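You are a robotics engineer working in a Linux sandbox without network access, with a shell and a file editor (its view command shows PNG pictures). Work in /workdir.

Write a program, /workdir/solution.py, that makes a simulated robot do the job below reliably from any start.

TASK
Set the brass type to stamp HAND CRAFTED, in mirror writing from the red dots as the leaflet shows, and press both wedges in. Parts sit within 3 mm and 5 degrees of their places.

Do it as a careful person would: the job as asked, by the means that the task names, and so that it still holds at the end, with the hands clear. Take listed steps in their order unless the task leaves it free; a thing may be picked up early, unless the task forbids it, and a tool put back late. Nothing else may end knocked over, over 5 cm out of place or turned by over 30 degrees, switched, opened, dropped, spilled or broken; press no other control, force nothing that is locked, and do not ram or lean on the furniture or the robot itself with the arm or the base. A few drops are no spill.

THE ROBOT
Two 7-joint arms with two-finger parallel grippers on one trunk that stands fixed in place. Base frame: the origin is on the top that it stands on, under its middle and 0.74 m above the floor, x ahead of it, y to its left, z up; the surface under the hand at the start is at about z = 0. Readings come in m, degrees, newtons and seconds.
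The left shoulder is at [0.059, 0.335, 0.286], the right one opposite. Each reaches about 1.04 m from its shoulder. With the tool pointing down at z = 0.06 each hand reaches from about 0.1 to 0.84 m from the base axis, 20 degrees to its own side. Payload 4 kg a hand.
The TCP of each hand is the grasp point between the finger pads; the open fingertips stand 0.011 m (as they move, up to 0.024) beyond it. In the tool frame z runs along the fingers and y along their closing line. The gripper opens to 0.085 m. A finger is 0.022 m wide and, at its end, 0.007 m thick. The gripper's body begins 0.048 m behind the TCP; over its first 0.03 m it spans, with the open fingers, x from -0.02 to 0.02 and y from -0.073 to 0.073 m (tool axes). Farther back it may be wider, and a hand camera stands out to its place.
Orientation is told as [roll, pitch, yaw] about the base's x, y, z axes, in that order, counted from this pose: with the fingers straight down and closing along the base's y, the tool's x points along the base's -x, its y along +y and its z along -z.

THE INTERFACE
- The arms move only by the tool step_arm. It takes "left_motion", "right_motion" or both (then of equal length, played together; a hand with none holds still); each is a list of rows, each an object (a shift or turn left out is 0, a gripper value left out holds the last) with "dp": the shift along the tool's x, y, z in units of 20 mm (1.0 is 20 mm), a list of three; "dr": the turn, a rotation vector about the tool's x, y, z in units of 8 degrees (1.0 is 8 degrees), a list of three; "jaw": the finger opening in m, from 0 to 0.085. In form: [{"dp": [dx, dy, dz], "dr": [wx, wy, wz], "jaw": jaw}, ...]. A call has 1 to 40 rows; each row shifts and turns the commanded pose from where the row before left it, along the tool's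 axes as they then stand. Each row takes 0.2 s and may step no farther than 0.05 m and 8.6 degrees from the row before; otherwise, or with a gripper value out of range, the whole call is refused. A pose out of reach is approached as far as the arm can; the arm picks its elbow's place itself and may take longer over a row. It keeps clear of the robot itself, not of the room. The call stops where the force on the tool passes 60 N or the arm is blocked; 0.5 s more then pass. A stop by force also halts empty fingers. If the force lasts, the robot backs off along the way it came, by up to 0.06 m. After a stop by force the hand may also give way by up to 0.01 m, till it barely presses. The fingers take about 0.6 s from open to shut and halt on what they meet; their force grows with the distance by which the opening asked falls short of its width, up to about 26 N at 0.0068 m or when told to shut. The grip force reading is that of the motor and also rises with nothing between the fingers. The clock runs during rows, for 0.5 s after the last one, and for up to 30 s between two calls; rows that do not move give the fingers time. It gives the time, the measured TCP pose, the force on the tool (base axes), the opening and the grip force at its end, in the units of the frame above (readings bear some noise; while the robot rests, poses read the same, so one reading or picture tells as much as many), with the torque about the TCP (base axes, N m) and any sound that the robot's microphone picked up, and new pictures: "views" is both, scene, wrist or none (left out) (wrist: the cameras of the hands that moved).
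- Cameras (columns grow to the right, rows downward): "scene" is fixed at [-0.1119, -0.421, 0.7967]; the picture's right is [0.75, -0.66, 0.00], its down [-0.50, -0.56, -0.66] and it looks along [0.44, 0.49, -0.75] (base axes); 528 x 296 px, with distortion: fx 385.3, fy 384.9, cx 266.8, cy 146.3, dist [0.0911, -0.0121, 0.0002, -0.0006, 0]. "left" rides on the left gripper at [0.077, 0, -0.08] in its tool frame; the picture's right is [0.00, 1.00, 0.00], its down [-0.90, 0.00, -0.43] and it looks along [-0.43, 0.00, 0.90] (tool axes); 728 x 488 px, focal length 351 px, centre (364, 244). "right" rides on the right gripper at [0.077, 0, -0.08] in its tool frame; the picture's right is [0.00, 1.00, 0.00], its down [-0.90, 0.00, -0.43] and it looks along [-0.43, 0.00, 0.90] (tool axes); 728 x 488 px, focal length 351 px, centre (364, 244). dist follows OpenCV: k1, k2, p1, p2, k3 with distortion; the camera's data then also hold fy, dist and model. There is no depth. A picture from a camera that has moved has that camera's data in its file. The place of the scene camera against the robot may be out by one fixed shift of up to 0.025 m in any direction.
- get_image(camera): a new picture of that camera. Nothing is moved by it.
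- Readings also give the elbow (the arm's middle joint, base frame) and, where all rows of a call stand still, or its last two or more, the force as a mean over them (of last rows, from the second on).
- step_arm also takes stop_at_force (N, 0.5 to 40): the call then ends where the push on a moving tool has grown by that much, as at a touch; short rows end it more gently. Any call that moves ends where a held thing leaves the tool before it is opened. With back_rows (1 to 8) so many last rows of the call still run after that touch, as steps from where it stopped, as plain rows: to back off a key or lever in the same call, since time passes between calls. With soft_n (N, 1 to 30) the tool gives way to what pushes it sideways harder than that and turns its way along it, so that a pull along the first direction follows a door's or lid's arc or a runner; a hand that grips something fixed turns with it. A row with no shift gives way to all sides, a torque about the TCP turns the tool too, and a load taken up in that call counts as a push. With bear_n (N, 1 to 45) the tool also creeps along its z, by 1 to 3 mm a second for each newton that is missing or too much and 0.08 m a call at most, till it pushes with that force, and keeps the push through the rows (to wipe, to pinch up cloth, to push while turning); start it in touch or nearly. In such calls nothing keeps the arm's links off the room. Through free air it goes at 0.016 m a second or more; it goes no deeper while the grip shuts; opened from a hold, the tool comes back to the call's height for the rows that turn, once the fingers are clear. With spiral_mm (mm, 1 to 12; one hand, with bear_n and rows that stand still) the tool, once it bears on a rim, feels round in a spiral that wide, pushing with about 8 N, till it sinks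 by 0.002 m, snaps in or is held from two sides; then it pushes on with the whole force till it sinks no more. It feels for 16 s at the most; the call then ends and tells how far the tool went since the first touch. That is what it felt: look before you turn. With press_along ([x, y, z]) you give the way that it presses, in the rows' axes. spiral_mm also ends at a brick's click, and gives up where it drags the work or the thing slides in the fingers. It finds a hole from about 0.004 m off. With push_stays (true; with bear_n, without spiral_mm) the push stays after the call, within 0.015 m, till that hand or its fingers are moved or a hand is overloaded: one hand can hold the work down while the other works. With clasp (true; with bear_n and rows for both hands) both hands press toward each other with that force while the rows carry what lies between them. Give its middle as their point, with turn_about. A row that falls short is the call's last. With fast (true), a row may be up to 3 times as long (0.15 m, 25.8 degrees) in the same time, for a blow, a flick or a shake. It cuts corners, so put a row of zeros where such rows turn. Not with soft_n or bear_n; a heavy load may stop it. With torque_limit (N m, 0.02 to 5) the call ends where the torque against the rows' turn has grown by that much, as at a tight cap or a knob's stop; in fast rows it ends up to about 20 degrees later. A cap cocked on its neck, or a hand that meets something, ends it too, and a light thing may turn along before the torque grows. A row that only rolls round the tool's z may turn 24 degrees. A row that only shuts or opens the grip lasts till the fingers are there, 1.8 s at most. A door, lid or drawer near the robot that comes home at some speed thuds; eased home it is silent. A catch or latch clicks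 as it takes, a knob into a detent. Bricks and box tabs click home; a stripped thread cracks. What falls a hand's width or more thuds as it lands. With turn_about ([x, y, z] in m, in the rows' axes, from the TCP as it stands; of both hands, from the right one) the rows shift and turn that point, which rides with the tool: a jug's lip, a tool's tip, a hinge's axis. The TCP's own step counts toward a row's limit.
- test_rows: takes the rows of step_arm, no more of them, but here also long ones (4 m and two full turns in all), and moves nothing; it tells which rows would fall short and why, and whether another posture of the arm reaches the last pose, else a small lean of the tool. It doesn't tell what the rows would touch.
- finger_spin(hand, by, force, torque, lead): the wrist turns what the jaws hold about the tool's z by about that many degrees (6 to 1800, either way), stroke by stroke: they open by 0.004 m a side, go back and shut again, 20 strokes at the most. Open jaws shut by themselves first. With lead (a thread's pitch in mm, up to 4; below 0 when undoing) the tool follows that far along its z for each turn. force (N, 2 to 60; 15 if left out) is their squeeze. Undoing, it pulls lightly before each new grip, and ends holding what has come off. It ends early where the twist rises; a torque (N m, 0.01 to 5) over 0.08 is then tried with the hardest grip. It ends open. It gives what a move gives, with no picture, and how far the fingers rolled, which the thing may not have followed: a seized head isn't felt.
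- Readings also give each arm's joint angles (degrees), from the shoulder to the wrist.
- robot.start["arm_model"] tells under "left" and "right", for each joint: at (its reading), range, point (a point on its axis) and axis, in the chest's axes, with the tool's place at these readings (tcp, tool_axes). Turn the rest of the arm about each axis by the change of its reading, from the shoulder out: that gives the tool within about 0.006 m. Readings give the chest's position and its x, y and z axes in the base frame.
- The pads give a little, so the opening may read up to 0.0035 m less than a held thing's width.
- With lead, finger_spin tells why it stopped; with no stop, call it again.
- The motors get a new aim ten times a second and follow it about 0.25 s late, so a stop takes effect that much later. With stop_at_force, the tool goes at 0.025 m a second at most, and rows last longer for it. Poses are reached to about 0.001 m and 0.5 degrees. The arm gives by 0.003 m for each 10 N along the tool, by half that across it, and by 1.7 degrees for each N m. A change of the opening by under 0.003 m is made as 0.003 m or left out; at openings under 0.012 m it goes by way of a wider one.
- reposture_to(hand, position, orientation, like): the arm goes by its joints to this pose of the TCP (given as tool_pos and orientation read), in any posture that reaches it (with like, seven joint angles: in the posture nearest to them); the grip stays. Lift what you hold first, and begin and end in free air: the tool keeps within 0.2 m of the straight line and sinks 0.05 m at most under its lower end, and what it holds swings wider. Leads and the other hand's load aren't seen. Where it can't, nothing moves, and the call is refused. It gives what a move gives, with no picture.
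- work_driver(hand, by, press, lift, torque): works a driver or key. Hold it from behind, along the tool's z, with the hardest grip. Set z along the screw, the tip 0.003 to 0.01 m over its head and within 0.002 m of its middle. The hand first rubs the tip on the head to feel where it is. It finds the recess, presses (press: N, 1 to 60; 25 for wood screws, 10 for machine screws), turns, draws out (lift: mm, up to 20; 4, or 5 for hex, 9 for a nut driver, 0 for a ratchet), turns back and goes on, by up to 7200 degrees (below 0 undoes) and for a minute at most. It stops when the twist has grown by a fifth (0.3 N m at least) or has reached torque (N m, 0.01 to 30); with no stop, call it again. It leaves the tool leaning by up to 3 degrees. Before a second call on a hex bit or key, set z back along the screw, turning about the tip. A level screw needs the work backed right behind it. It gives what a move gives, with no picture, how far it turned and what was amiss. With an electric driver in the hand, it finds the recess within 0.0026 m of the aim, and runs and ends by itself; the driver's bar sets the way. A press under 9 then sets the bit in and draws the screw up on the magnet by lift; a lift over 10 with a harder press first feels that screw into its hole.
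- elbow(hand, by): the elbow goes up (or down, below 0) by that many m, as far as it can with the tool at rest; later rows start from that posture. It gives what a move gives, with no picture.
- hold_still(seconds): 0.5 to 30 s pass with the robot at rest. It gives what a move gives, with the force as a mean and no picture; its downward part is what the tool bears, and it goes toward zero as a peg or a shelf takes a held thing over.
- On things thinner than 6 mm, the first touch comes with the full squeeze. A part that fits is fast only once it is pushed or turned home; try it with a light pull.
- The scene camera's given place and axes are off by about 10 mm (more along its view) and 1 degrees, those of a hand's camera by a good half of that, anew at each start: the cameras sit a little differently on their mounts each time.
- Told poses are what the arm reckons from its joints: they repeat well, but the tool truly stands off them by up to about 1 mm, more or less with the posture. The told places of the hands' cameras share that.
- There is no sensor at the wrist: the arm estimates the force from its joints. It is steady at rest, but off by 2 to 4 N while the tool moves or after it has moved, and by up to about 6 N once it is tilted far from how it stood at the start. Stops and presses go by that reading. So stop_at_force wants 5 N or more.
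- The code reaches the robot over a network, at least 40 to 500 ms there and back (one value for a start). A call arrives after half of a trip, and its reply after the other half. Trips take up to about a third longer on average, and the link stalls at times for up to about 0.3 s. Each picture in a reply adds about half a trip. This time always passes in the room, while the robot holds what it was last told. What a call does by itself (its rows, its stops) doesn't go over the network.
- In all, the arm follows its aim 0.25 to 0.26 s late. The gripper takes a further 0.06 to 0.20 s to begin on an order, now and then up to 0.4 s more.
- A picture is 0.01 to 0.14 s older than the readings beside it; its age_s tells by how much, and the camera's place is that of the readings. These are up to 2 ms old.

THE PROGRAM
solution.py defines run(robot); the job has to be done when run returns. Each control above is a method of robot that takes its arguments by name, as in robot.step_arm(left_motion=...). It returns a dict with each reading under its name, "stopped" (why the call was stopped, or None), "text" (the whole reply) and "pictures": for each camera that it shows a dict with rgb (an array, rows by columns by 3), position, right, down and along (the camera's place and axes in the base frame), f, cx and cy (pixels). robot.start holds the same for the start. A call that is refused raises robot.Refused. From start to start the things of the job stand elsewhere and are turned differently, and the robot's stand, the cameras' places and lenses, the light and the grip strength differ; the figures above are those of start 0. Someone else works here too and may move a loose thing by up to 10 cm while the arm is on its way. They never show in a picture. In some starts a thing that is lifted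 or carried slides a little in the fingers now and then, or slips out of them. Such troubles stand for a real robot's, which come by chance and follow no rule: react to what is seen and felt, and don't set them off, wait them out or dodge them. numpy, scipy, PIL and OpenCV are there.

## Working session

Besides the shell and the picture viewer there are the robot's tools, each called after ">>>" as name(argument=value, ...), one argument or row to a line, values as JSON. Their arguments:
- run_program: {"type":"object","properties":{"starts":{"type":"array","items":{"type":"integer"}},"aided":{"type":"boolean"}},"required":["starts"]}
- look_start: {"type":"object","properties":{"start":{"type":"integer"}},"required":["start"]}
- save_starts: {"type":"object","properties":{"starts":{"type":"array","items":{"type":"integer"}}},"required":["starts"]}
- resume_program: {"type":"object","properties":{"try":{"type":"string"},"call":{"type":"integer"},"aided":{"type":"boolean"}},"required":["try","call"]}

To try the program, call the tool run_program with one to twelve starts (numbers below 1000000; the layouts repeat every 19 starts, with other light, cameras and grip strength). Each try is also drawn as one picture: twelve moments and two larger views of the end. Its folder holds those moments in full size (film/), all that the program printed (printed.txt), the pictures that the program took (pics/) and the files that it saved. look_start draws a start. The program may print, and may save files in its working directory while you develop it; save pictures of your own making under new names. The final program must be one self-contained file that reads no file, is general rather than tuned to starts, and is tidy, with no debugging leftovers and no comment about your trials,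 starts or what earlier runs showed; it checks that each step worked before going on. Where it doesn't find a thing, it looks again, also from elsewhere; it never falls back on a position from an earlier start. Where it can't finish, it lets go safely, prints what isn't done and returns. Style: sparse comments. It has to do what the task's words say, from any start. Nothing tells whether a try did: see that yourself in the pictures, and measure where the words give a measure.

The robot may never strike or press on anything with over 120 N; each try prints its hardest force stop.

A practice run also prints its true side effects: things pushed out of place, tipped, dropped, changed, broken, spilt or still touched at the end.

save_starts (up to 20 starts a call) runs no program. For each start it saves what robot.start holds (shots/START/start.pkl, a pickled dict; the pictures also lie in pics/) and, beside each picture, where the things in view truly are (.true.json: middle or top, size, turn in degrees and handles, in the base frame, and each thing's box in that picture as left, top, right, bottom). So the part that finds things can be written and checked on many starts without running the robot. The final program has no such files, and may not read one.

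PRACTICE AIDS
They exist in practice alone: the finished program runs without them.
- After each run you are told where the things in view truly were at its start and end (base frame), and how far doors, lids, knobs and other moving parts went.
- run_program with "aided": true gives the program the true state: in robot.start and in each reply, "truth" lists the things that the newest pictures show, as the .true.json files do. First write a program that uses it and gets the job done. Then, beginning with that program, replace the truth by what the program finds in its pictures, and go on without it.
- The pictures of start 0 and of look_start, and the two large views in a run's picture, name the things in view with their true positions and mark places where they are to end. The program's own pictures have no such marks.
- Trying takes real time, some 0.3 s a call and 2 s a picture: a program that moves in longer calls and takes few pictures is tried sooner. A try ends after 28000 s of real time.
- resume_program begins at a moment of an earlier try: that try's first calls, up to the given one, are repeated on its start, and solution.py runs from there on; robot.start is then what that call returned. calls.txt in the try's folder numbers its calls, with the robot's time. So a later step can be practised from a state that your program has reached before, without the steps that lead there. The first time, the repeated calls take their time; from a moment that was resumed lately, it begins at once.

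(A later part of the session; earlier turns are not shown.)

```bash
cd /workdir; cat dev/src/50_scene* dev/src/60_mover*
```

```text
# ---------------------------------------------------------------- what lies where

# Until the holder has been seen, wall and shelf are taken to be as near as they can be.
TIGHTEST_STAND = (280, 115, HOLDER_TOP)


class Scene:
    def __init__(self):
        self.parts, self.filled, self.whites = [], [0, 0], {}
        self.lead, self.holder_lost = None, False
        self.centre_on(frame(TIGHTEST_STAND, turn(Z * -90)))

    def centre_on(self, holder):
        self.holder, self.board = holder, frame(np.r_[holder[:2, 3], BOARD_TOP], turn(Z * -90))

    def slot(self, row, index):
        """The part that belongs at this place of a row, with the row pushed up against the dot's end."""
        kind, end = (*ROWS[row], WEDGE)[index], SLOT_LENGTH / 2 - sum(WIDTHS[letter] for letter in ROWS[row][:index])
        half = BODIES[kind].half
        x = (end - SLOT_LENGTH / 2) / 2 if kind == WEDGE else end - half[0]
        return Part(kind, BODIES[kind], self.holder @ frame((x, ROW_Y[row], half[2] - SLOT_DEPTH)))

    def next_slot(self, row):
        return self.slot(row, self.filled[row]).pose

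    @property
    def fixed(self):
        return [self.slot(row, index) for row, count in enumerate(self.filled) for index in range(count)]

    def contents(self):
        return [carry(inverse(self.holder), part.hull()) for part in self.fixed]

    def forget(self, part):
        self.parts, self.lead = [other for other in self.parts if other is not part], part.place

    def is_complete(self):
        """Whether the loose parts that are known can fill what is left of the rows."""
        wanted = collections.Counter(kind for text, count in zip(ROWS, self.filled) for kind in (*text, WEDGE)[count:])
        known = collections.Counter(part.kind for part in self.parts if part.detail)
        missing = wanted - known
        return not missing[WEDGE] and sum(missing.values()) <= known[BRASS]

    def furniture(self):
        """Leaflet, walls, shelf, the things beside the board, and the robot's own camera mast."""
        room = frame(self.board[:3, 3] * (1, 1, 0))
        return [solid((0, -450, 0), (200, 450, 330), 12, room @ frame((152, 0, 0), turn(Y * 35))),
                solid((420, -2000, 0), (900, 2000, 2000), 25, room),
                solid((-2000, -900, 0), (2000, -610, 2000), 25, room),
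                solid((65, -2000, 655), (900, 2000, 2000), 30, room),
                solid((-200, 410, 0), (900, 2000, 45), 10, room),
                solid((0, 0, 0), (0, 0, 60), 60), solid((-110, -26, 90), (72, 26, 130), 10),
                solid((-25, -18, 0), (20, 18, 1000), 15)]

    def ground(self, margin, ignore=None):
        return [solid((-2000, -2000, -100), (2000, 2000, 0), margin),
                solid(*BOARD.points[[0, 6]], margin, self.board), solid(*HOLDER.points[[0, 6]], margin, self.holder)
                ] + [(part.pose, part.half, margin + 0.5) for part in self.parts + self.fixed if part is not ignore]

    def around(self, part):
        return [thing for thing in self.ground(0) if np.linalg.norm(thing[0][:3, 3] - part.place) > 11]

    def hazard(self, places):
        """How much harm a part could do by falling from these places; the spare letters must stay as they are."""
        harm = np.maximum(places[:, 2] - 75, 0) / 40
        for k, (pose, half, _) in enumerate(self.ground(0)[2:3 + len(self.parts)]):
            kind = self.parts[k - 1].kind if k else None
            weight = 2 if kind is None else 12 if kind in GLYPHS and kind not in ''.join(ROWS) else 0.7
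            away = box_distance(places * (1, 1, 0) + Z * pose[2, 3], pose, half)
            harm += weight * np.clip((42 - away) / 28, 0, 1)
        return harm

    def level(self, place):
        """Height of what a part at this place rests on."""
        x, y, _ = np.abs(carry(inverse(self.holder), place))
        if x < HOLDER.half[0] and y < HOLDER.half[1]:
            return HOLDER_TOP - SLOT_DEPTH * (x < SLOT_LENGTH / 2 and abs(y - ROW_Y[0]) < 3)
        return BOARD_TOP * (np.abs(carry(inverse(self.board), place)[:2]) < BOARD.half[:2]).all()

    def levels(self, view, pixel):
        found = [z for z in (HOLDER_TOP, HOLDER_TOP - SLOT_DEPTH, BOARD_TOP, 0)
                 if self.level(view.on_level(pixel, z + 9)) == z]
        return found or [0]

    def fit_board(self, views):
        def tracer(pose, reach):
            return [(view, *view.trace(pose, edges[:, ::-1], reach, rising=True)) for view in views
                    for edges in [BOARD_RIM[[view.slant(spot) < 1.5 for spot in carry(pose, BOARD_RIM.mean(1))]]]]

        board, share = fit_edges(tracer, self.board, (15, 15, 0, 0, 0, 2), (24, 12, 6, 3))
        note('board', board[:3, 3] - self.board[:3, 3], round(share, 2))
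        if share > 0.3:
            self.board = board

    def holder_in(self, view):
        """The holder as this picture has it, or None. The leaflet's drawings of it lie beyond the board."""
        holder = find_holder(view, self.contents())
        if holder is None or abs(holder[0, 3] - self.board[0, 3]) > 150:
            return None
        return level_holder(holder)

    def refit_holder(self, view, poses=(), body=None):
        """Puts the holder where this picture has it; a body at these poses may be in the way."""
        view.hidden = view.fingers | view.cover([part.hull() for part in self.fixed]
                                                + [carry(pose, body.points) for pose in poses], 4)
        holder, share = fit_edges(holder_tracer(view), self.holder, (2, 2, 0, 0, 0, 1), (6, 3, 2))
        note('holder', holder[:3, 3] - self.holder[:3, 3], round(share, 2))
        view.hidden = view.fingers
        if share < 0.4:
            self.holder_lost = True
            raise Trouble('the holder is not where it was')
        self.holder = holder

    def prepare(self, view):
        """Takes out the colour cast and hides what is known already."""
        if view.arm not in self.whites:
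            pixels = view.project(carry(self.board, lattice(*BOARD.half[:2] - 20, 10).reshape(-1, 3)))
            self.whites[view.arm] = np.median(view.sample(view.rgb, pixels[view.shows(pixels)]), 0)
        view.balance(self.whites[view.arm])
        view.hidden = view.fingers | view.cover([part.hull() for part in self.fixed], 4)

    def on_bench(self, view, pixels):
        """Whether a patch of brass or wood colour lies on the board or on the green top, and fits a few parts."""
        place = view.on_level(pixels.mean(0), BOARD_TOP)
        if not 30 < len(pixels) / view.scale(place) ** 2 < 3000 or view.slant(place) > 1.5:
            return False
        if self.level(place):
            return True
        ring = pixels[(pixels @ COMPASS.T).argmax(0)] + 5 * view.scale(place) * COMPASS
        ring = ring[view.shows(ring) & [not self.level(spot) for spot in view.on_level(ring, BOARD_TOP)]]
        return len(ring) > 3 and np.mean(view.sample(view.redness, ring) < -0.06) > 0.4

    def detect(self, view):
        """The parts in a picture, and the mask of all that looks like one."""
        found, warm = [], np.zeros(view.grey.shape, bool)
        for pixels in blobs((cv2.blur(view.warmth, (3, 3)) > 0.11 + 0.31 * self.board_sides(view)) & ~view.hidden):
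            if self.on_bench(view, pixels):
                warm[pixels[:, 1], pixels[:, 0]] = True
                found += max((read_glyphs(view, pixels, level) for level in self.levels(view, pixels.mean(0))),
                             key=lambda parts: sum(part.fit for part in parts))
        dots = [carry(self.holder, dot + corners((-3, -3, 0), (3, 3, 0))) for dot in DOTS]
        taken = view.cover([part.hull() for part in found] + dots, 4)
        wood = cv2.blur(view.redness - 0.43 * view.warmth, (5, 5)) > 0
        for kind, mask in ((WEDGE, wood), (BRASS, ~wood)):
            for pixels in blobs(warm & mask & ~taken):
                warmth = view.warmth[pixels[:, 1], pixels[:, 0]]
                others = (taken | warm) * (1 - marked(view, pixels))
                found += self.loose(view, pixels[warmth >= 0.55 * np.median(warmth)], others, kind)
        return found, warm

    def board_sides(self, view):
        eye = carry(inverse(self.board), view.eye)
        strips = [carry(self.board, np.r_[ends, ends - Z * BOARD_TOP]) for ends in BOARD_RIM
                  if np.cross(eye - ends[0], ends[1] - ends[0])[2] > 0]
        return view.cover([strip for strip in strips if max(map(view.slant, strip)) < 3], 3)

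    def loose(self, view, pixels, others, kind):
        area = len(pixels) / view.scale(view.on_level(pixels.mean(0), BOARD_TOP)) ** 2 if len(pixels) else 0
        if area < 90:
            return []
        part, miss, level = min(((*match_outline(view, pixels, others, level, kind), level)
                                 for level in self.levels(view, pixels.mean(0))), key=lambda trial: trial[1])
        if miss > 1.3 and area > 650:
            spread = pixels - pixels.mean(0)
            first = spread @ np.linalg.svd(spread, full_matrices=False)[2][0] > 0
            return [part for half in (first, ~first)
                    for part in self.loose(view, pixels[half], others + marked(view, pixels[~half]), kind)]
        return [study([view], part, level, self.around(part))[0] if part.detail else part]

    def observe(self, view):
        """Brings the list of loose parts up to date with a new picture, and returns what that shows."""
        holder = self.holder_in(view)
        if holder is not None and max(apart(holder, self.holder)) > 8:
            note('HOLDER MOVED', holder[:3, 3])
            self.holder = holder
        self.prepare(view)
        found, warm = self.detect(view)
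        fresh = found[:]
        for old in self.parts[:]:
            near = [new for new in fresh if view.gap(new.place, old.place) < 11]
            if near and max(new.worth() for new in near) < 0.7 * old.worth():
                fresh = [new for new in fresh if new not in near]
            elif near or view.shows(view.project(old.hull())).all() and view.slant(old.place) < 1.2 \
                    and not view.sample(warm * np.float32(1), view.project(old.place + DISC / 2)).mean() > 0.5:
                self.parts.remove(old)
        known = [part for part in self.parts + fresh if part.detail]
        self.parts = [part for part in self.parts + fresh
                      if part.detail or all(np.linalg.norm(part.place - other.place) > 22 for other in known)]
        return found
# ---------------------------------------------------------------- planning moves

CARRY_HEIGHT = 62.0
Move = collections.namedtuple('Move', 'cost arm index pose hover stops')


class Mover:
    """Picks the arm and its posture for a move. Costs are counted in seconds, more or less."""

    def __init__(self, robot, scene):
        self.robot, self.scene = robot, scene
        self.arms = [Arm(robot, side) for side in ('left', 'right')]
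        self.random, self.doubt = np.random.default_rng(0), 0.0
        self.parking = {}
        for arm in self.arms:
            pose = tool_pose(arm.base + (320, 0, 210), 180)
            self.parking[arm] = pose, arm.solve(pose[None], arm.seeds([pose])[0, :1])[0][0]

    def other(self, arm):
        return self.arms[arm is self.arms[0]]

    def pillar(self, arm):
        return [solid(arm.base, arm.base + Z * 286, 62), solid(arm.base + Z * 286, arm.base + Z * 286, 92)]

    def tall_things(self, arm, other_joints):
        other = self.other(arm)
        poses, links = other.links(other_joints[None])
        balls = np.r_[np.c_[links[0], ARM_RADII], np.c_[carry(poses[0], HAND_BALLS[:, :3]), HAND_BALLS[:, 3]]]
        return (self.scene.furniture() + self.pillar(other) + [solid((-20, -73, -75), (20, 73, 24), 20, poses[0])]
                + [solid(ball[:3], ball[:3], ball[3] + 20) for ball in balls])

    def postures(self, arm, poses, hovers, near):
        """The cheapest posture at each hover from which the hand can go straight down to its pose."""
        seeds = arm.seeds(poses)
        count = seeds.shape[1]
        low, low_ok = arm.solve(np.repeat(poses, count, 0), seeds.reshape(-1, 7))
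        high, high_ok = arm.solve(np.repeat(hovers, count, 0), low)
        things = self.tall_things(arm, self.parking[self.other(arm)][1])
        room = np.minimum(*(clearances(arm.links(joints)[1], ARM_RADII, things).min(1) for joints in (low, high)))
        costs = (np.abs(high - np.repeat(near, count, 0)).max(1) / 30 + np.abs(high[:, 2]) / 15 + (30 - room) / 8
                 + np.maximum(25 - np.abs(low[:, 5]), 0) / 4 + np.maximum(60 - low[:, 3], 0) / 8
                 + np.maximum(np.abs(low[:, 6]) - 155, 0) / 4)
        in_front = np.repeat(carry_each(poses, WRIST[None])[:, 0, 0] > arm.base[0] + 10, count)
        usable = low_ok & high_ok & in_front & (np.abs(high - low).max(1) < 25) & (room > -0.7 * self.doubt)
        costs = np.where(usable, costs, np.inf).reshape(-1, count)
        return high.reshape(-1, count, 7)[np.arange(len(poses)), costs.argmin(1)], costs.min(1)

    def choose(self, poses, costs, opening, rises=0.0, arms=None, ignore=None, then=None):
        """The best of these tool poses that keeps clear of everything, or None. Each may have one to follow."""
        poses = np.array(poses).reshape(-1, 4, 4)
        hovers = shifted(poses, Z * np.broadcast_to(rises, len(poses))[:, None])
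        points, radii = hand_balls(opening, 4 if np.any(rises) else 100)
        room = clearances(carry_each(poses, points), radii, self.scene.ground(1.5, ignore))
        costs = np.where(room.min(1) > 0, costs + np.maximum(5 - room[:, 3:].min(1, initial=5), 0), np.inf)
        costs = costs + self.doubt * self.random.random(len(poses))
        points, radii = hand_balls(opening, 100)
        moves = []
        for arm in arms or self.arms:
            things = self.tall_things(arm, self.parking[self.other(arm)][1]) + self.pillar(arm)
            room = np.min([clearances(carry_each(stage, points), radii, things).min(1)
                           for stage in (poses, (poses + hovers) / 2, hovers)], 0)
            totals = np.where(room > -0.7 * self.doubt, costs + np.maximum(15 - room, 0) / 4, np.inf)
            picks = np.argsort(totals)[:min(np.isfinite(totals).sum(), 100)]
            if len(picks):
                joints, extra = self.postures(arm, poses[picks], hovers[picks], np.tile(arm.joints, (len(picks), 1)))
                if then is not None:
                    extra += self.postures(arm, then[picks], shifted(then[picks], Z * 40), joints)[1]
                totals = totals[picks] + extra + 3 * (not self.is_parked(self.other(arm)))
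                moves += [Move(total, arm, pick, poses[pick], hovers[pick], [goal])
                          for total, pick, goal in zip(totals, picks, joints) if np.isfinite(total)]
        return self.first_with_route(sorted(moves, key=lambda move: move.cost))

    def first_with_route(self, moves):
        unlike = []
        for move in moves:
            if len(unlike) < 10 and all(np.abs(move.stops[-1] - other.stops[-1]).max() > 15 for other in unlike):
                unlike.append(move)
        for ways, tries in ((self.ways, 10), (self.detours, 3)):
            for move in unlike[:tries]:
                stops = self.route(move.arm, ways(move.arm, move.stops[-1]), self.parking[self.other(move.arm)][1])
                if stops:
                    return move._replace(stops=stops)
        return None

    def burden(self, arm, stops):
        """The time that a way takes, and what it would cost if the load fell on the way."""
        total = 0
        for a, b in zip([arm.joints] + stops, stops):
            places = carry_each(arm.forward(np.linspace(a, b, 12))[0], arm.load.mean(0, keepdims=True))[:, 0]
            seconds = 0.7 + np.abs(b - a).max() / 20
            total += seconds * (1 + self.scene.hazard(places).mean())
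        return total

    def ways(self, arm, goal):
        """Lists of postures that lead to the goal: direct, or with the hand on a set course."""
        shares = np.linspace(0, 1, max(int(np.abs(goal - arm.joints).max() / 40) + 3, 4))[1:-1, None]
        start, end = arm.forward(np.array([arm.joints, goal]))[0][:, :3, 3]
        aside = turn(Z * heading(end - start)) @ Y
        ways, bulges = [[goal]], (0, 45, -45, 90, -90) if len(arm.load) else (0,)
        for arch, early, late in itertools.product((0, 30, 70, 120), bulges, bulges):
            places = (start + (end - start) * shares + arch * np.sin(np.pi * shares) ** 0.5 * Z
                      + np.interp(shares, np.linspace(0, 1, 4), (0, early, late, 0)) * aside)
            ways.append([*arm.bend_to(places, arm.joints + (goal - arm.joints) * shares), goal])
        return sorted(ways, key=lambda stops: self.burden(arm, stops)) if len(arm.load) else ways

    def detours(self, arm, goal):
        for spread, shares in ((8, [0.5]), (15, [0.5]), (12, [0.15, 0.5, 0.85]), (25, [0.5]), (25, [0.2, 0.5, 0.8])):
            for _ in range(60):
                detour = self.random.normal(0, spread, 7) * (1, 1, 1, 1, 0.5, 0.5, 1)
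                yield [arm.joints + (goal - arm.joints) * share + detour for share in shares] + [goal]

    def route(self, arm, ways, other_joints):
        """The first of these ways that is clear, or None."""
        things = self.tall_things(arm, other_joints)
        low_things = things + self.pillar(arm) + self.scene.ground(10)
        points, radii = hand_balls(arm.opening, 100, arm.load)

        def room(joints):
            poses, links = arm.links(joints)
            return np.c_[clearances(carry_each(poses, points), radii, low_things), clearances(links, ARM_RADII, things),
                         joints - arm.limits[:, 0] - 4, arm.limits[:, 1] - 4 - joints]

        def is_clear(a, b):
            joints = np.linspace(a, b, int(np.abs(b - a).max() / 4) + 2)
            places = arm.forward(joints)[0][:, :3, 3]
            bow = np.linalg.norm(places - np.linspace(places[0], places[-1], len(places)), axis=1).max()
            return bow < 150 and places[[0, -1], 2].min() - places[:, 2].min() < 35 and (room(joints) > least).all()

        least = None
        for stops in ways:
            if least is None:
                least = np.minimum(room(np.array([arm.joints, stops[-1]])).min(0), 0) - 2
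            if (room(np.array(stops)) > least).all() and all(map(is_clear, [arm.joints] + stops, stops)):
                return stops
        return None

    def leg(self, arm, joints, pose=None):
        """Turns the joints evenly to a posture; a leg that the robot refuses is halved."""
        pose = arm.forward(joints[None])[0][0] if pose is None else pose
        if np.abs(joints - arm.joints).max() < 8:
            arm.slide(pose)
        else:
            try:
                arm.repose(pose, joints)
            except self.robot.Refused:
                self.leg(arm, (arm.joints + joints) / 2)
                self.leg(arm, joints, pose)
        if arm.stopped or max(apart(arm.pose, pose)) > 4:
            raise Trouble(arm.stopped or 'the %s hand fell short' % arm.side)

    def travel(self, arm, stops, pose):
        for stop in stops[:-1]:
            self.leg(arm, stop)
        self.leg(arm, stops[-1], pose)

    def is_parked(self, arm):
        return np.abs(arm.joints - self.parking[arm][1]).max() < 9

    def park(self, arm):
        if not self.is_parked(arm):
            pose, goal = self.parking[arm]
            stops = self.route(arm, itertools.chain(self.ways(arm, goal), self.detours(arm, goal)), self.other(arm).joints)
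            if not stops:
                raise Trouble('there is no clear way for the %s arm' % arm.side)
            self.travel(arm, stops, pose)

    def draw_back(self, arm):
        out = (arm.pose[:3, 3] - arm.base) * (1, 1, 0)
        arm.slide(frame(arm.base + out * min(1, 330 / np.linalg.norm(out)) + Z * 210, arm.pose[:3, :3]))

    def go(self, move):
        self.park(self.other(move.arm))
        self.travel(move.arm, move.stops, move.hover)

    def look_at(self, point, distance, yaw=None, insist=0.03, slant=27, arms=None, opening=40):
        """A picture of a point, taken as nearly as possible with this yaw of the hand and at this slant."""
        poses, costs = [], []
        for angle, pitch, lean, aside, farther in itertools.product(range(0, 360, 15), (0, 20, -15), (0, -12),
                                                                    (0, -25, 25), (1, 1.2)):
            if abs(slant + lean + pitch - 25.5) < 22:
                pose = tool_pose((0, 0, 0), (yaw or 0) + angle, pitch)
                ray = turn(Z * ((yaw or 0) + angle + aside)) @ turn(Y * -(slant + lean)) @ -Z
                poses.append(shifted(pose, point - distance * farther * ray - carry(pose, CAMERA_MOUNT[:3, 3])))
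                costs.append(abs(wrap(angle + aside)) * insist * (yaw is not None)
                             + abs(pitch) / 8 - lean / 4 + abs(aside) / 12 + 12 * (farther - 1))
        high = carry_each(np.array(poses), hand_balls(opening, 100)[0])[..., 2].min(1) > CARRY_HEIGHT - 8
        move = self.choose(poses, np.where(high, costs, np.inf), opening, arms=arms)
        if move is None:
            raise Trouble('no camera can be brought to look there')
        self.go(move)
        return move.arm.look(opening)
```

```bash
cd /workdir; cat dev/src/70_handler* dev/src/80_job*
```

```text
# ---------------------------------------------------------------- grasps

PROUD = 1.5
GAP = 5.0
Grasp = collections.namedtuple('Grasp', 'move opening grip axes')


def grasp_at(part, across, pitch, offset, tip_z):
    """The tool pose with the pads on the part's two sides and their lowest corner at this height."""
    pose = tool_pose((0, 0, 0), heading(across) - 90, pitch)
    tip = part.place + offset * np.cross(Z, across)
    tip[2] = tip_z + PAD_HALF * abs(np.sin(np.radians(pitch)))
    return shifted(pose, tip - pose[:3, 2] * finger_reach(DEPTH))


def pad_area(part, axis, grasp):
    face = lattice(*np.roll(part.half, -1 - axis)[:2] - 0.5, 1).reshape(-1, 3)
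    face = carry(inverse(grasp) @ part.pose, np.roll(face, axis + 1, 1))
    return np.sum((np.abs(face[:, 0]) < PAD_HALF) & (face[:, 2] < finger_reach(DEPTH)))


class Handler(Mover):
    """Takes parts up and puts them down."""

    def __init__(self, robot, scene):
        super().__init__(robot, scene)
        self.held, self.lost, self.blocked = None, False, []

    def dread(self, pose):
        """The added cost of a grasp that is like those which were blocked."""
        return 15 * sum(max(apart(pose, other)) < 12 for other in self.blocked)

    def setting_grasp(self, part, slot):
        """From straight above, with the pads short of the side that is to meet its neighbour."""
        poses, costs, grips = [], [], []
        for half_turn, sign, depth, proud in itertools.product((0, 180)[:1 + (part.kind in SYMMETRIC)], (1, -1),
                                                               (9, 6.5), (PROUD, 3.5, 0)):
            pose = part.pose @ spin(half_turn)
            across = sign * pose[:3, 1]
            offset = (part.half[0] - proud - PAD_HALF) * (pose[:3, 0] @ np.cross(Z, across))
            poses.append(grasp_at(part, across, 0, offset, part.place[2] + part.half[2] - depth))
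            grips.append(inverse(poses[-1]) @ pose)
            costs.append(9 - depth + abs(proud - PROUD) + self.dread(poses[-1]))
        then = np.array([slot @ inverse(grip) for grip in grips])
        rise = max(CARRY_HEIGHT - (part.place[2] - part.half[2]), 30)
        for opening in (DEPTH + 12, DEPTH + 7):
            move = self.choose(poses, np.array(costs), opening, rise, ignore=part, then=then)
            if move:
                return Grasp(move, opening, grips[move.index], UPRIGHT)
        return None

    def moving_grasp(self, part):
        """A grasp for taking a part to a free spot, and for turning it toward upright on the way if it can."""
        level, options = self.scene.level(part.place), []
        hand, radii = hand_balls(DEPTH + 12, 100)
        for axis, sign, quarter in itertools.product(np.flatnonzero(np.abs(part.pose[2, :3]) < 0.5),
                                                     (1, -1), (0, 90, -90)):
            across = sign * part.pose[:3, axis]
            axes = turn(across * quarter) @ part.pose[:3, :3]
            if quarter and axes[2, 2] < part.pose[2, 2] + 0.5:
                continue
            pitches = (-28, -35, 35, 55, 62) if quarter else (0, 10, -10, 20, -20, 35, -35)
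            for pitch, offset, rise in itertools.product(pitches, (0, 2, -2, 4, -4, 6, -6, 8, -8, 11, -11, 15, -15), (2, 6, 14)):
                grasp = grasp_at(part, across, pitch, offset, level + rise)
                put = resting(part.body, axes, np.zeros(3), 0) @ inverse(part.pose) @ grasp
                lowest, area = (carry(put, hand)[:, 2] - radii).min(), pad_area(part, axis, grasp)
                if lowest > 2 and area > 50 and put[2, 2] < -0.4:
                    cost = (max(200 - area, 0) / 25 + max(8 - lowest, 0) / 2 + (abs(pitch) / 15 + 20) * (not quarter)
                            + 30 * (part.kind == WEDGE and axis == 2) + self.dread(grasp))
                    options.append((grasp, cost, axes, 2 * part.half[axis]))
        grasps = []
        for width in {option[3] for option in options}:
            poses, costs, axes, _ = zip(*[option for option in options if option[3] == width])
            for spare in (12, 8, 5):
                move = self.choose(poses, np.array(costs) + 12 - spare, width + spare, CARRY_HEIGHT - level, ignore=part)
                if move:
                    grasps.append(Grasp(move, width + spare, inverse(move.pose) @ part.pose, axes[move.index]))
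                if move and move.cost < 16:
                    break
        return min(grasps, key=lambda grasp: grasp.move.cost, default=None)

    def can_be_righted(self, part):
        grasp = part.upright or self.moving_grasp(part)
        return part.upright or grasp and grasp.axes[2, 2] > part.pose[2, 2] + 0.5

    def take(self, part, grasp):
        move, arm = grasp.move, grasp.move.arm
        self.go(move)
        arm.jaws(grasp.opening)
        self.scene.forget(part)
        self.lost = True
        arm.slide(move.pose, stop_at_force=12)
        if arm.stopped or apart(arm.pose, move.pose)[0] > 3:
            self.blocked.append(move.pose)
            raise Trouble('the fingers met something on the way to the %s' % part.name)
        arm.jaws(0)
        width = 2 * np.abs(grasp.grip[1, :3]) @ part.half
        if arm.opening < 5 or abs(arm.opening - width) > 2 and part.kind != BRASS and part.detail:
            arm.jaws(grasp.opening)
            raise Trouble('the %s was not where it had been seen' % part.name)
        part.pose = grasp.grip
        self.held, self.lost, arm.load = (arm, part), False, part.hull()
        arm.slide(move.hover)
        self.check_held()

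    def check_held(self):
        arm, part = self.held
        if arm.stopped or arm.opening < 5:
            raise Trouble('the %s slipped' % part.name)

    def release(self):
        arm, part = self.held
        arm.play([arm.pose])
        arm.jaws(arm.opening + 7)
        return self.let_go()

    def let_go(self):
        arm, part = self.held
        self.held, arm.load = None, np.zeros((0, 3))
        part.pose = arm.pose @ part.pose
        self.scene.lead = part.place
        return part

    def feel(self, arm, goal, way, extras):
        """Goes to the goal and on along the way until the hand is held back. Returns how far short it is then."""
        for extra in extras:
            arm.slide(shifted(goal, way * extra), stop_at_force=10)
            if arm.stopped or (arm.aim - arm.pose)[:3, 3] @ way > 1.1:
                break
        if arm.opening < 5:
            raise Trouble('the part has left the fingers')
        return (goal - arm.pose)[:3, 3] @ way

    def free_spots(self, near):
        spots = carry(self.scene.board, lattice(*BOARD.half[:2] - 28, 20).reshape(-1, 3))
        room = np.min([box_distance(spots + Z * 10, pose, half) for pose, half, _ in self.scene.ground(0)[2:]], 0)
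        costs = (np.linalg.norm(spots - near, axis=1) + np.linalg.norm(spots - self.scene.holder[:3, 3], axis=1)
                 + 8 * np.maximum(50 - room, 0) + 3 * np.maximum(230 - spots[:, 0], 0)) / 100
        picks = [k for k in np.argsort(costs) if room[k] > 25]
        return [(spots[k], costs[k]) for k in picks[:80:5]]

    def put_down(self, axes):
        """Stands what is held on a free spot of the board, with these axes but for a turn about the vertical."""
        arm, part = self.held
        rests, costs = map(np.array, zip(*[(resting(part.body, turn(Z * yaw) @ axes, spot, BOARD_TOP), cost)
                                           for spot, cost in self.free_spots(arm.pose[:3, 3])
                                           for yaw in range(0, 360, 24)]))
        for _ in range(6):
            move = self.choose(rests @ inverse(part.pose), costs, arm.opening + 8, CARRY_HEIGHT - BOARD_TOP, [arm])
            if move is None:
                raise Trouble('there is no room to put the %s down' % part.name)
            if self.can_be_righted(Part(part.kind, part.body, rests[move.index])):
                break
            costs += [15 * (max(apart(rest, rests[move.index])) < 60) for rest in rests]
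        self.go(move)
        arm.slide(shifted(move.pose, Z * 20))
        self.check_held()
        self.feel(arm, move.pose, -Z, (1.5, 3.5, 5.5))
        self.scene.parts.append(self.release())
        arm.slide(move.hover)

    def bring_out(self, part):
        if not part.detail:
            axes = turn(Z * self.random.uniform(0, 90))
            part.body, part.pose = LUMP, resting(LUMP, axes, part.place, self.scene.level(part.place))
        grasp = self.moving_grasp(part)
        if grasp is None:
            raise Trouble('the fingers find no room round the %s' % part.name)
        self.take(part, grasp)
        self.put_down(grasp.axes)

    def rise(self, arm):
        lowest = carry(arm.aim, hand_balls(arm.opening, 100, arm.load)[0])[:, 2].min()
        if lowest < CARRY_HEIGHT - 10:
            arm.lift(CARRY_HEIGHT - lowest)

    def free_hands(self):
        """After a trouble: lifts the hands, puts down what they hold, and looks where a lost part may lie."""
        if self.held and self.held[0].opening < 5:
            self.let_go()
            self.lost = True
        for arm in self.arms:
            self.rise(arm)
        if self.held:
            arm, part = self.held
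            axes = arm.pose[:3, :3] @ part.pose[:3, :3]
            self.put_down(max((UPRIGHT, INVERTED, ON_SIDE, ON_SIDE.T, ON_FRONT, ON_FRONT.T),
                              key=lambda rest: rest[2] @ axes[2]))
# ---------------------------------------------------------------- the job

PATIENCE = 24


class Job(Handler):
    def __init__(self, robot):
        super().__init__(robot, Scene())
        self.ready, self.locked = False, 0

    # -- getting to know the bench

    def locate_holder(self, arms):
        spots = [(330, -20), (330, 80), (330, -120), (250, 0), (400, 0), (300, 200), (300, -220)]
        if self.ready:
            spots.insert(0, self.scene.holder[:2, 3])
        for yaw, spot in itertools.product((90, 150), spots):
            view = self.look_at(np.r_[spot, 0.0], 300, arms[0].sign * yaw, 0.2, arms=arms, opening=85)
            holder = self.scene.holder_in(view)
            if holder is not None:
                return holder
        raise Trouble('the holder is not to be seen')

    def calibrate(self, arm):
        sightings, holder = [], self.scene.holder
        for yaw, ahead, aside, height in ((175, 45, 0, 125), (90, 45, 50, 125), (90, 20, -50, 95), (15, 35, 0, 110)):
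            pose = tool_pose(np.r_[holder[:2, 3], height], arm.sign * yaw + self.doubt * self.random.normal())
            move = self.choose([pose @ frame((-ahead, aside, 0))], 0, 85, arms=[arm])
            if move:
                self.go(move)
                view = arm.look(85)
                seen = find_holder(view)
                if seen is not None:
                    sightings.append((view.tool, view.to_camera @ seen))
        mount, holder, miss = calibrate(sightings, holder) if len(sightings) > 2 else (None, None, np.inf)
        note('calibrated', arm.side, len(sightings), miss)
        if miss > 1:
            raise Trouble('the %s camera could not be calibrated' % arm.side)
        arm.mount = mount
        self.scene.centre_on(holder)

    def strips(self, shift=(0, 0)):
        return [self.scene.board[:3, 3] + (shift[0] - 35, shift[1] + y, 0) for y in np.arange(-3, 4) * 105.0]

    def set_up(self):
        for step, arm in itertools.product((self.draw_back, self.park), self.arms):
            step(arm)
        self.scene.centre_on(self.locate_holder(self.arms[:1]))
        views = []
        for arm in self.arms:
            self.calibrate(arm)
            for point in self.strips()[3::arm.sign]:
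                views.append(self.look_at(point, 255, arm.sign * 90, 0.1, 20, [arm], 85))
        self.scene.fit_board(views)
        for view in views:
            self.scene.observe(view)
        note('parts', [(part.kind, part.place.round().tolist()) for part in self.scene.parts])
        self.ready = True

    # -- finding the next part

    def candidates(self, kind):
        """Parts that are, or may turn out to be, of this kind: the surest and nearest first."""
        parts = [part for part in self.scene.parts if part.kind == kind or part.kind == BRASS and kind != WEDGE]
        return sorted(parts, key=lambda part: (not part.detail, part.kind != kind, not part.upright,
                                               np.linalg.norm(part.place - self.scene.holder[:3, 3])))

    def search(self, is_found):
        """Looks over the bench, beginning where a part was last known to be."""
        points = self.strips(self.random.uniform(-50, 50, 2))
        if self.scene.lead is not None:
            lead = np.r_[self.scene.lead[:2], BOARD_TOP]
            points = [lead] + sorted(points, key=lambda point: np.linalg.norm(point - lead))
        self.scene.lead = None
        for point in points:
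            self.scene.observe(self.look_at(point, 265, slant=20, opening=85))
            if is_found():
                return True
        return False

    def sight(self, part, view, trusted):
        """What a new picture shows in the place of this part; a trusted part outlasts a poor picture."""
        near = [new for new in self.scene.observe(view) if view.gap(new.place, part.place) < 14]
        if trusted and not any(new.detail for new in near):
            near = [part]
        self.scene.forget(part)
        self.scene.parts = [old for old in self.scene.parts if old not in near
                            and view.gap(old.place, part.place) > (10 if old.detail else 20)] + near
        return min(near, key=lambda new: view.gap(new.place, part.place) + 14 * (not new.detail), default=None)

    def telling_side(self, part, tried):
        """A wedge shows its taper from the side, a fallen block its face from the end."""
        way = part.pose[:3, 1] if part.kind == WEDGE or abs(part.pose[2, 2]) > 0.5 else -part.pose[:3, 2]
        yaw = max(heading(way) + np.array([10, 190, 100, 280, -35, 145]),
                  key=lambda yaw: min([35] + [abs(wrap(yaw - other)) for other in tried]))
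        view = self.look_at(part.place, 165, yaw, 0.12, 37)
        tried += [yaw, heading(part.place - view.eye)]
        return view

    def inspect(self, part, slot):
        """Looks closely at a part. One that is not a readable block is looked at until it is clear how it lies."""
        grasp, tried, views = part.upright and part.detail and self.setting_grasp(part, slot), [], []
        for attempt in range(5):
            if grasp and not attempt:
                view = self.look_at(part.place, 172, tool_angles(grasp.move.pose)[0], 0.1, arms=[grasp.move.arm])
            else:
                view = self.telling_side(part, tried)
            part = self.sight(part, view, bool(views))
            if part is None or part.kind in GLYPHS:
                break
            if part.detail and view.shows(view.project(part.hull())).all():
                views.append(view)
                best, rival = study(views, part, self.scene.level(part.place), self.scene.around(part))
                note('study', part.kind, best.place, best.pose[:3, 2], 'fit %.2f %.2f' % (best.fit, rival.fit))
                part.body, part.pose, part.fit = best.body, best.pose, best.fit
                if best.fit - rival.fit > (0.12 if part.kind == WEDGE else 0.3):
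                    break
        return part

    # -- setting

    def grip_is_true(self, view, part):
        """Whether the part still sits between the pads as it was taken."""
        expected = view.tool @ part.pose
        if part.kind == WEDGE:
            pose, fit = fit_edges(body_tracer([view], part.body), expected, (2, 0.4, 0, 0, 0, 0), (10, 6, 3), view.tool)
        else:
            pose, fit = max((match_glyph(view, part.kind, shifted(expected, view.tool[:3, 0] * shift),
                                         (2, 0.5, 0, 0, 0, 0), view.tool) for shift in (-2, 0, 2)), key=lambda fit: fit[1])
        note('grip', part.kind, carry(inverse(view.tool), pose[:3, 3]) - part.place, round(fit, 2))
        return apart(pose, expected)[0] < 3 and fit > (0.3 if part.kind == WEDGE else 0.65)

    def is_set(self, view, kind, slot):
        if kind == WEDGE:
            pose, fit = fit_edges(body_tracer([view], BODIES[WEDGE]), shifted(slot, Z), (1, 0.4, 1.5, 0, 0, 0), (6, 3), slot)
        else:
            pose, fit = match_glyph(view, kind, slot, (2, 1, 0, 0, 0, 5), slot)
        shift, angle = apart(slot, pose)
        note('set', kind, round(fit, 2), carry(inverse(slot), pose[:3, 3]), round(angle, 1))
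        return fit > 0.4 and shift < 3.5 if kind == WEDGE else fit > 0.88 and shift < 2 and angle < 4

    def enter(self, arm, entry):
        """Lowers a part into the slot; if it lands on the rim, it is rubbed across until it drops in."""
        arm.slide(shifted(entry, Z * (HEIGHT + 8)))
        for sweep in (2.5, 4, None):
            high = self.feel(arm, entry, -Z, (2, 4))
            note('down', round(high, 1), arm.force)
            if high < 5.5:
                return high
            if sweep is None or high > 16:
                raise Trouble('the %s did not enter the slot' % self.held[1].name)
            arm.play([shifted(entry, Z * (high - 2) + self.scene.holder[:3, 1] * sweep * np.sin(phase))
                      for phase in np.linspace(0, 2 * np.pi, 21)])

    def insert(self, row):
        arm, part = self.held
        gap = 0 if part.kind == WEDGE else GAP
        move = self.choose([self.scene.next_slot(row) @ frame(-X * gap) @ inverse(part.pose)], 0, DEPTH + 7,
                           CARRY_HEIGHT - HOLDER_TOP + SLOT_DEPTH, [arm])
        if move is None:
            raise Trouble('the way into the slot is not free')
        self.go(move)
        view = arm.look()
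        self.check_held()
        if not self.grip_is_true(view, part):
            raise Trouble('the %s has shifted in the fingers' % part.name)
        self.scene.refit_holder(view, [view.tool @ part.pose @ frame(Z * drop) for drop in (0, -4)], part.body)
        seat, along = self.scene.next_slot(row) @ inverse(part.pose), self.scene.holder[:3, 0]
        high = self.enter(arm, shifted(seat, -along * gap))
        if gap:
            arm.play([shifted(seat, Z * (high + 0.3) - along * gap)])
            short = self.feel(arm, shifted(seat, Z * (high + 0.3)), along, (2, 4, 6))
            note('slid', round(short, 1), arm.force)
        self.release()
        arm.slide(move.hover)
        view = arm.look()
        self.scene.refit_holder(view, [self.scene.next_slot(row)], part.body)
        done = self.is_set(view, part.kind, self.scene.next_slot(row))
        self.scene.filled[row] += done
        self.scene.observe(view)
        if not done:
            raise Trouble('the %s does not sit right' % part.name)

    def press(self, row):
        """Pushes the wedge home with the shut fingertips, beside the last letter."""
        top = self.scene.slot(row, len(ROWS[row])).pose @ frame(Z * (BODIES[WEDGE].half[2] + 2.5))
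        yaw = heading(top[:3, 0])
        poses = [tool_pose(carry(top, (-aside, 0, finger_reach(0))), yaw + angle)
                 for angle, aside in ((0, 7), (180, 7), (90, 4), (270, 4))]
        move = self.choose(poses, 0, 0, CARRY_HEIGHT - top[2, 3], then=shifted(np.array(poses), -Z * 25))
        if move is None:
            raise Trouble('the wedge cannot be reached')
        arm, heights = move.arm, []
        self.go(move)
        arm.jaws(0)
        arm.slide(shifted(move.pose, Z * 3), stop_at_force=12)
        free = arm.force[2]
        for _ in range(14):
            arm.slide(shifted(arm.aim, -Z * 3), 1.0)
            push = arm.force[2] - free
            note('press', arm.pose[2, 3], round(push, 1), arm.snapped)
            if push > 3:
                heights.append(arm.pose[2, 3])
            snapped = any(arm.snapped for arm in self.arms)
            if arm.stopped or push > (22 if snapped else 46):
                break
        arm.slide(move.hover, 8)
        view = arm.look(DEPTH + 7)
        self.scene.refit_holder(view)
        if not (snapped or heights and heights[0] - heights[-1] > 1.2):
            self.scene.filled[row] -= 1
            self.scene.observe(view)
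            raise Trouble('the wedge did not snap home')
        self.locked += 1

    def advance(self):
        """Does the next thing that brings the job on."""
        row = self.locked
        if not self.ready:
            return self.set_up()
        if self.scene.holder_lost:
            self.scene.holder, self.scene.holder_lost = self.locate_holder(self.arms), False
        if self.lost:
            self.lost = False
            self.search(self.scene.is_complete)
        if self.scene.filled[row] > len(ROWS[row]):
            return self.press(row)
        kind, slot = self.scene.slot(row, self.scene.filled[row]).kind, self.scene.next_slot(row)
        strays = [part for part in self.scene.parts if self.scene.level(part.place) > BOARD_TOP]
        if not strays and not self.candidates(kind) and not self.search(lambda: self.candidates(kind)):
            raise Trouble('no %s is to be seen' % name_of(kind))
        part = self.inspect((strays or self.candidates(kind))[0], slot)
        note('inspected', kind, part and (part.kind, part.place, part.pose[:3, 2], round(part.fit, 2)))
        if part is None:
            self.lost = not self.scene.is_complete()
            return
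        grasp = part.kind == kind and part.upright and part.detail and len(strays) < 2 and self.setting_grasp(part, slot)
        if grasp:
            self.take(part, grasp)
            for arm in self.arms:
                arm.snapped = False
            self.insert(row)
        elif part.kind in (kind, BRASS) or self.scene.level(part.place) > BOARD_TOP:
            self.bring_out(part)

    def work(self):
        """Returns what is left undone."""
        idle, reason = 0, 'the parts could not be made ready'
        while self.locked < len(ROWS) and idle < PATIENCE:
            checkpoint(self)
            before = sum(self.scene.filled) + self.locked
            try:
                self.free_hands()
                self.advance()
            except (Trouble, self.robot.Refused) as trouble:
                note('TROUBLE', trouble)
                self.doubt, reason = min(self.doubt + 2, 10), str(trouble)
            idle += 1
            self.doubt = max(self.doubt, min(idle - 4, 10))
            if sum(self.scene.filled) + self.locked > before:
                idle, self.doubt = 0, 0
        return ['row %s is not set and wedged: %s' % (text, reason) for text in ROWS[self.locked:]]

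    def finish(self):
        for step in (self.free_hands, *(functools.partial(self.park, arm) for arm in self.arms)):
            try:
                step()
            except (Trouble, self.robot.Refused) as trouble:
                print('Could not clear the hands:', trouble)


def run(robot):
    job = Job(robot)
    undone = job.work()
    job.finish()
    print('\n'.join(undone) or 'Both rows are set and wedged.')
```

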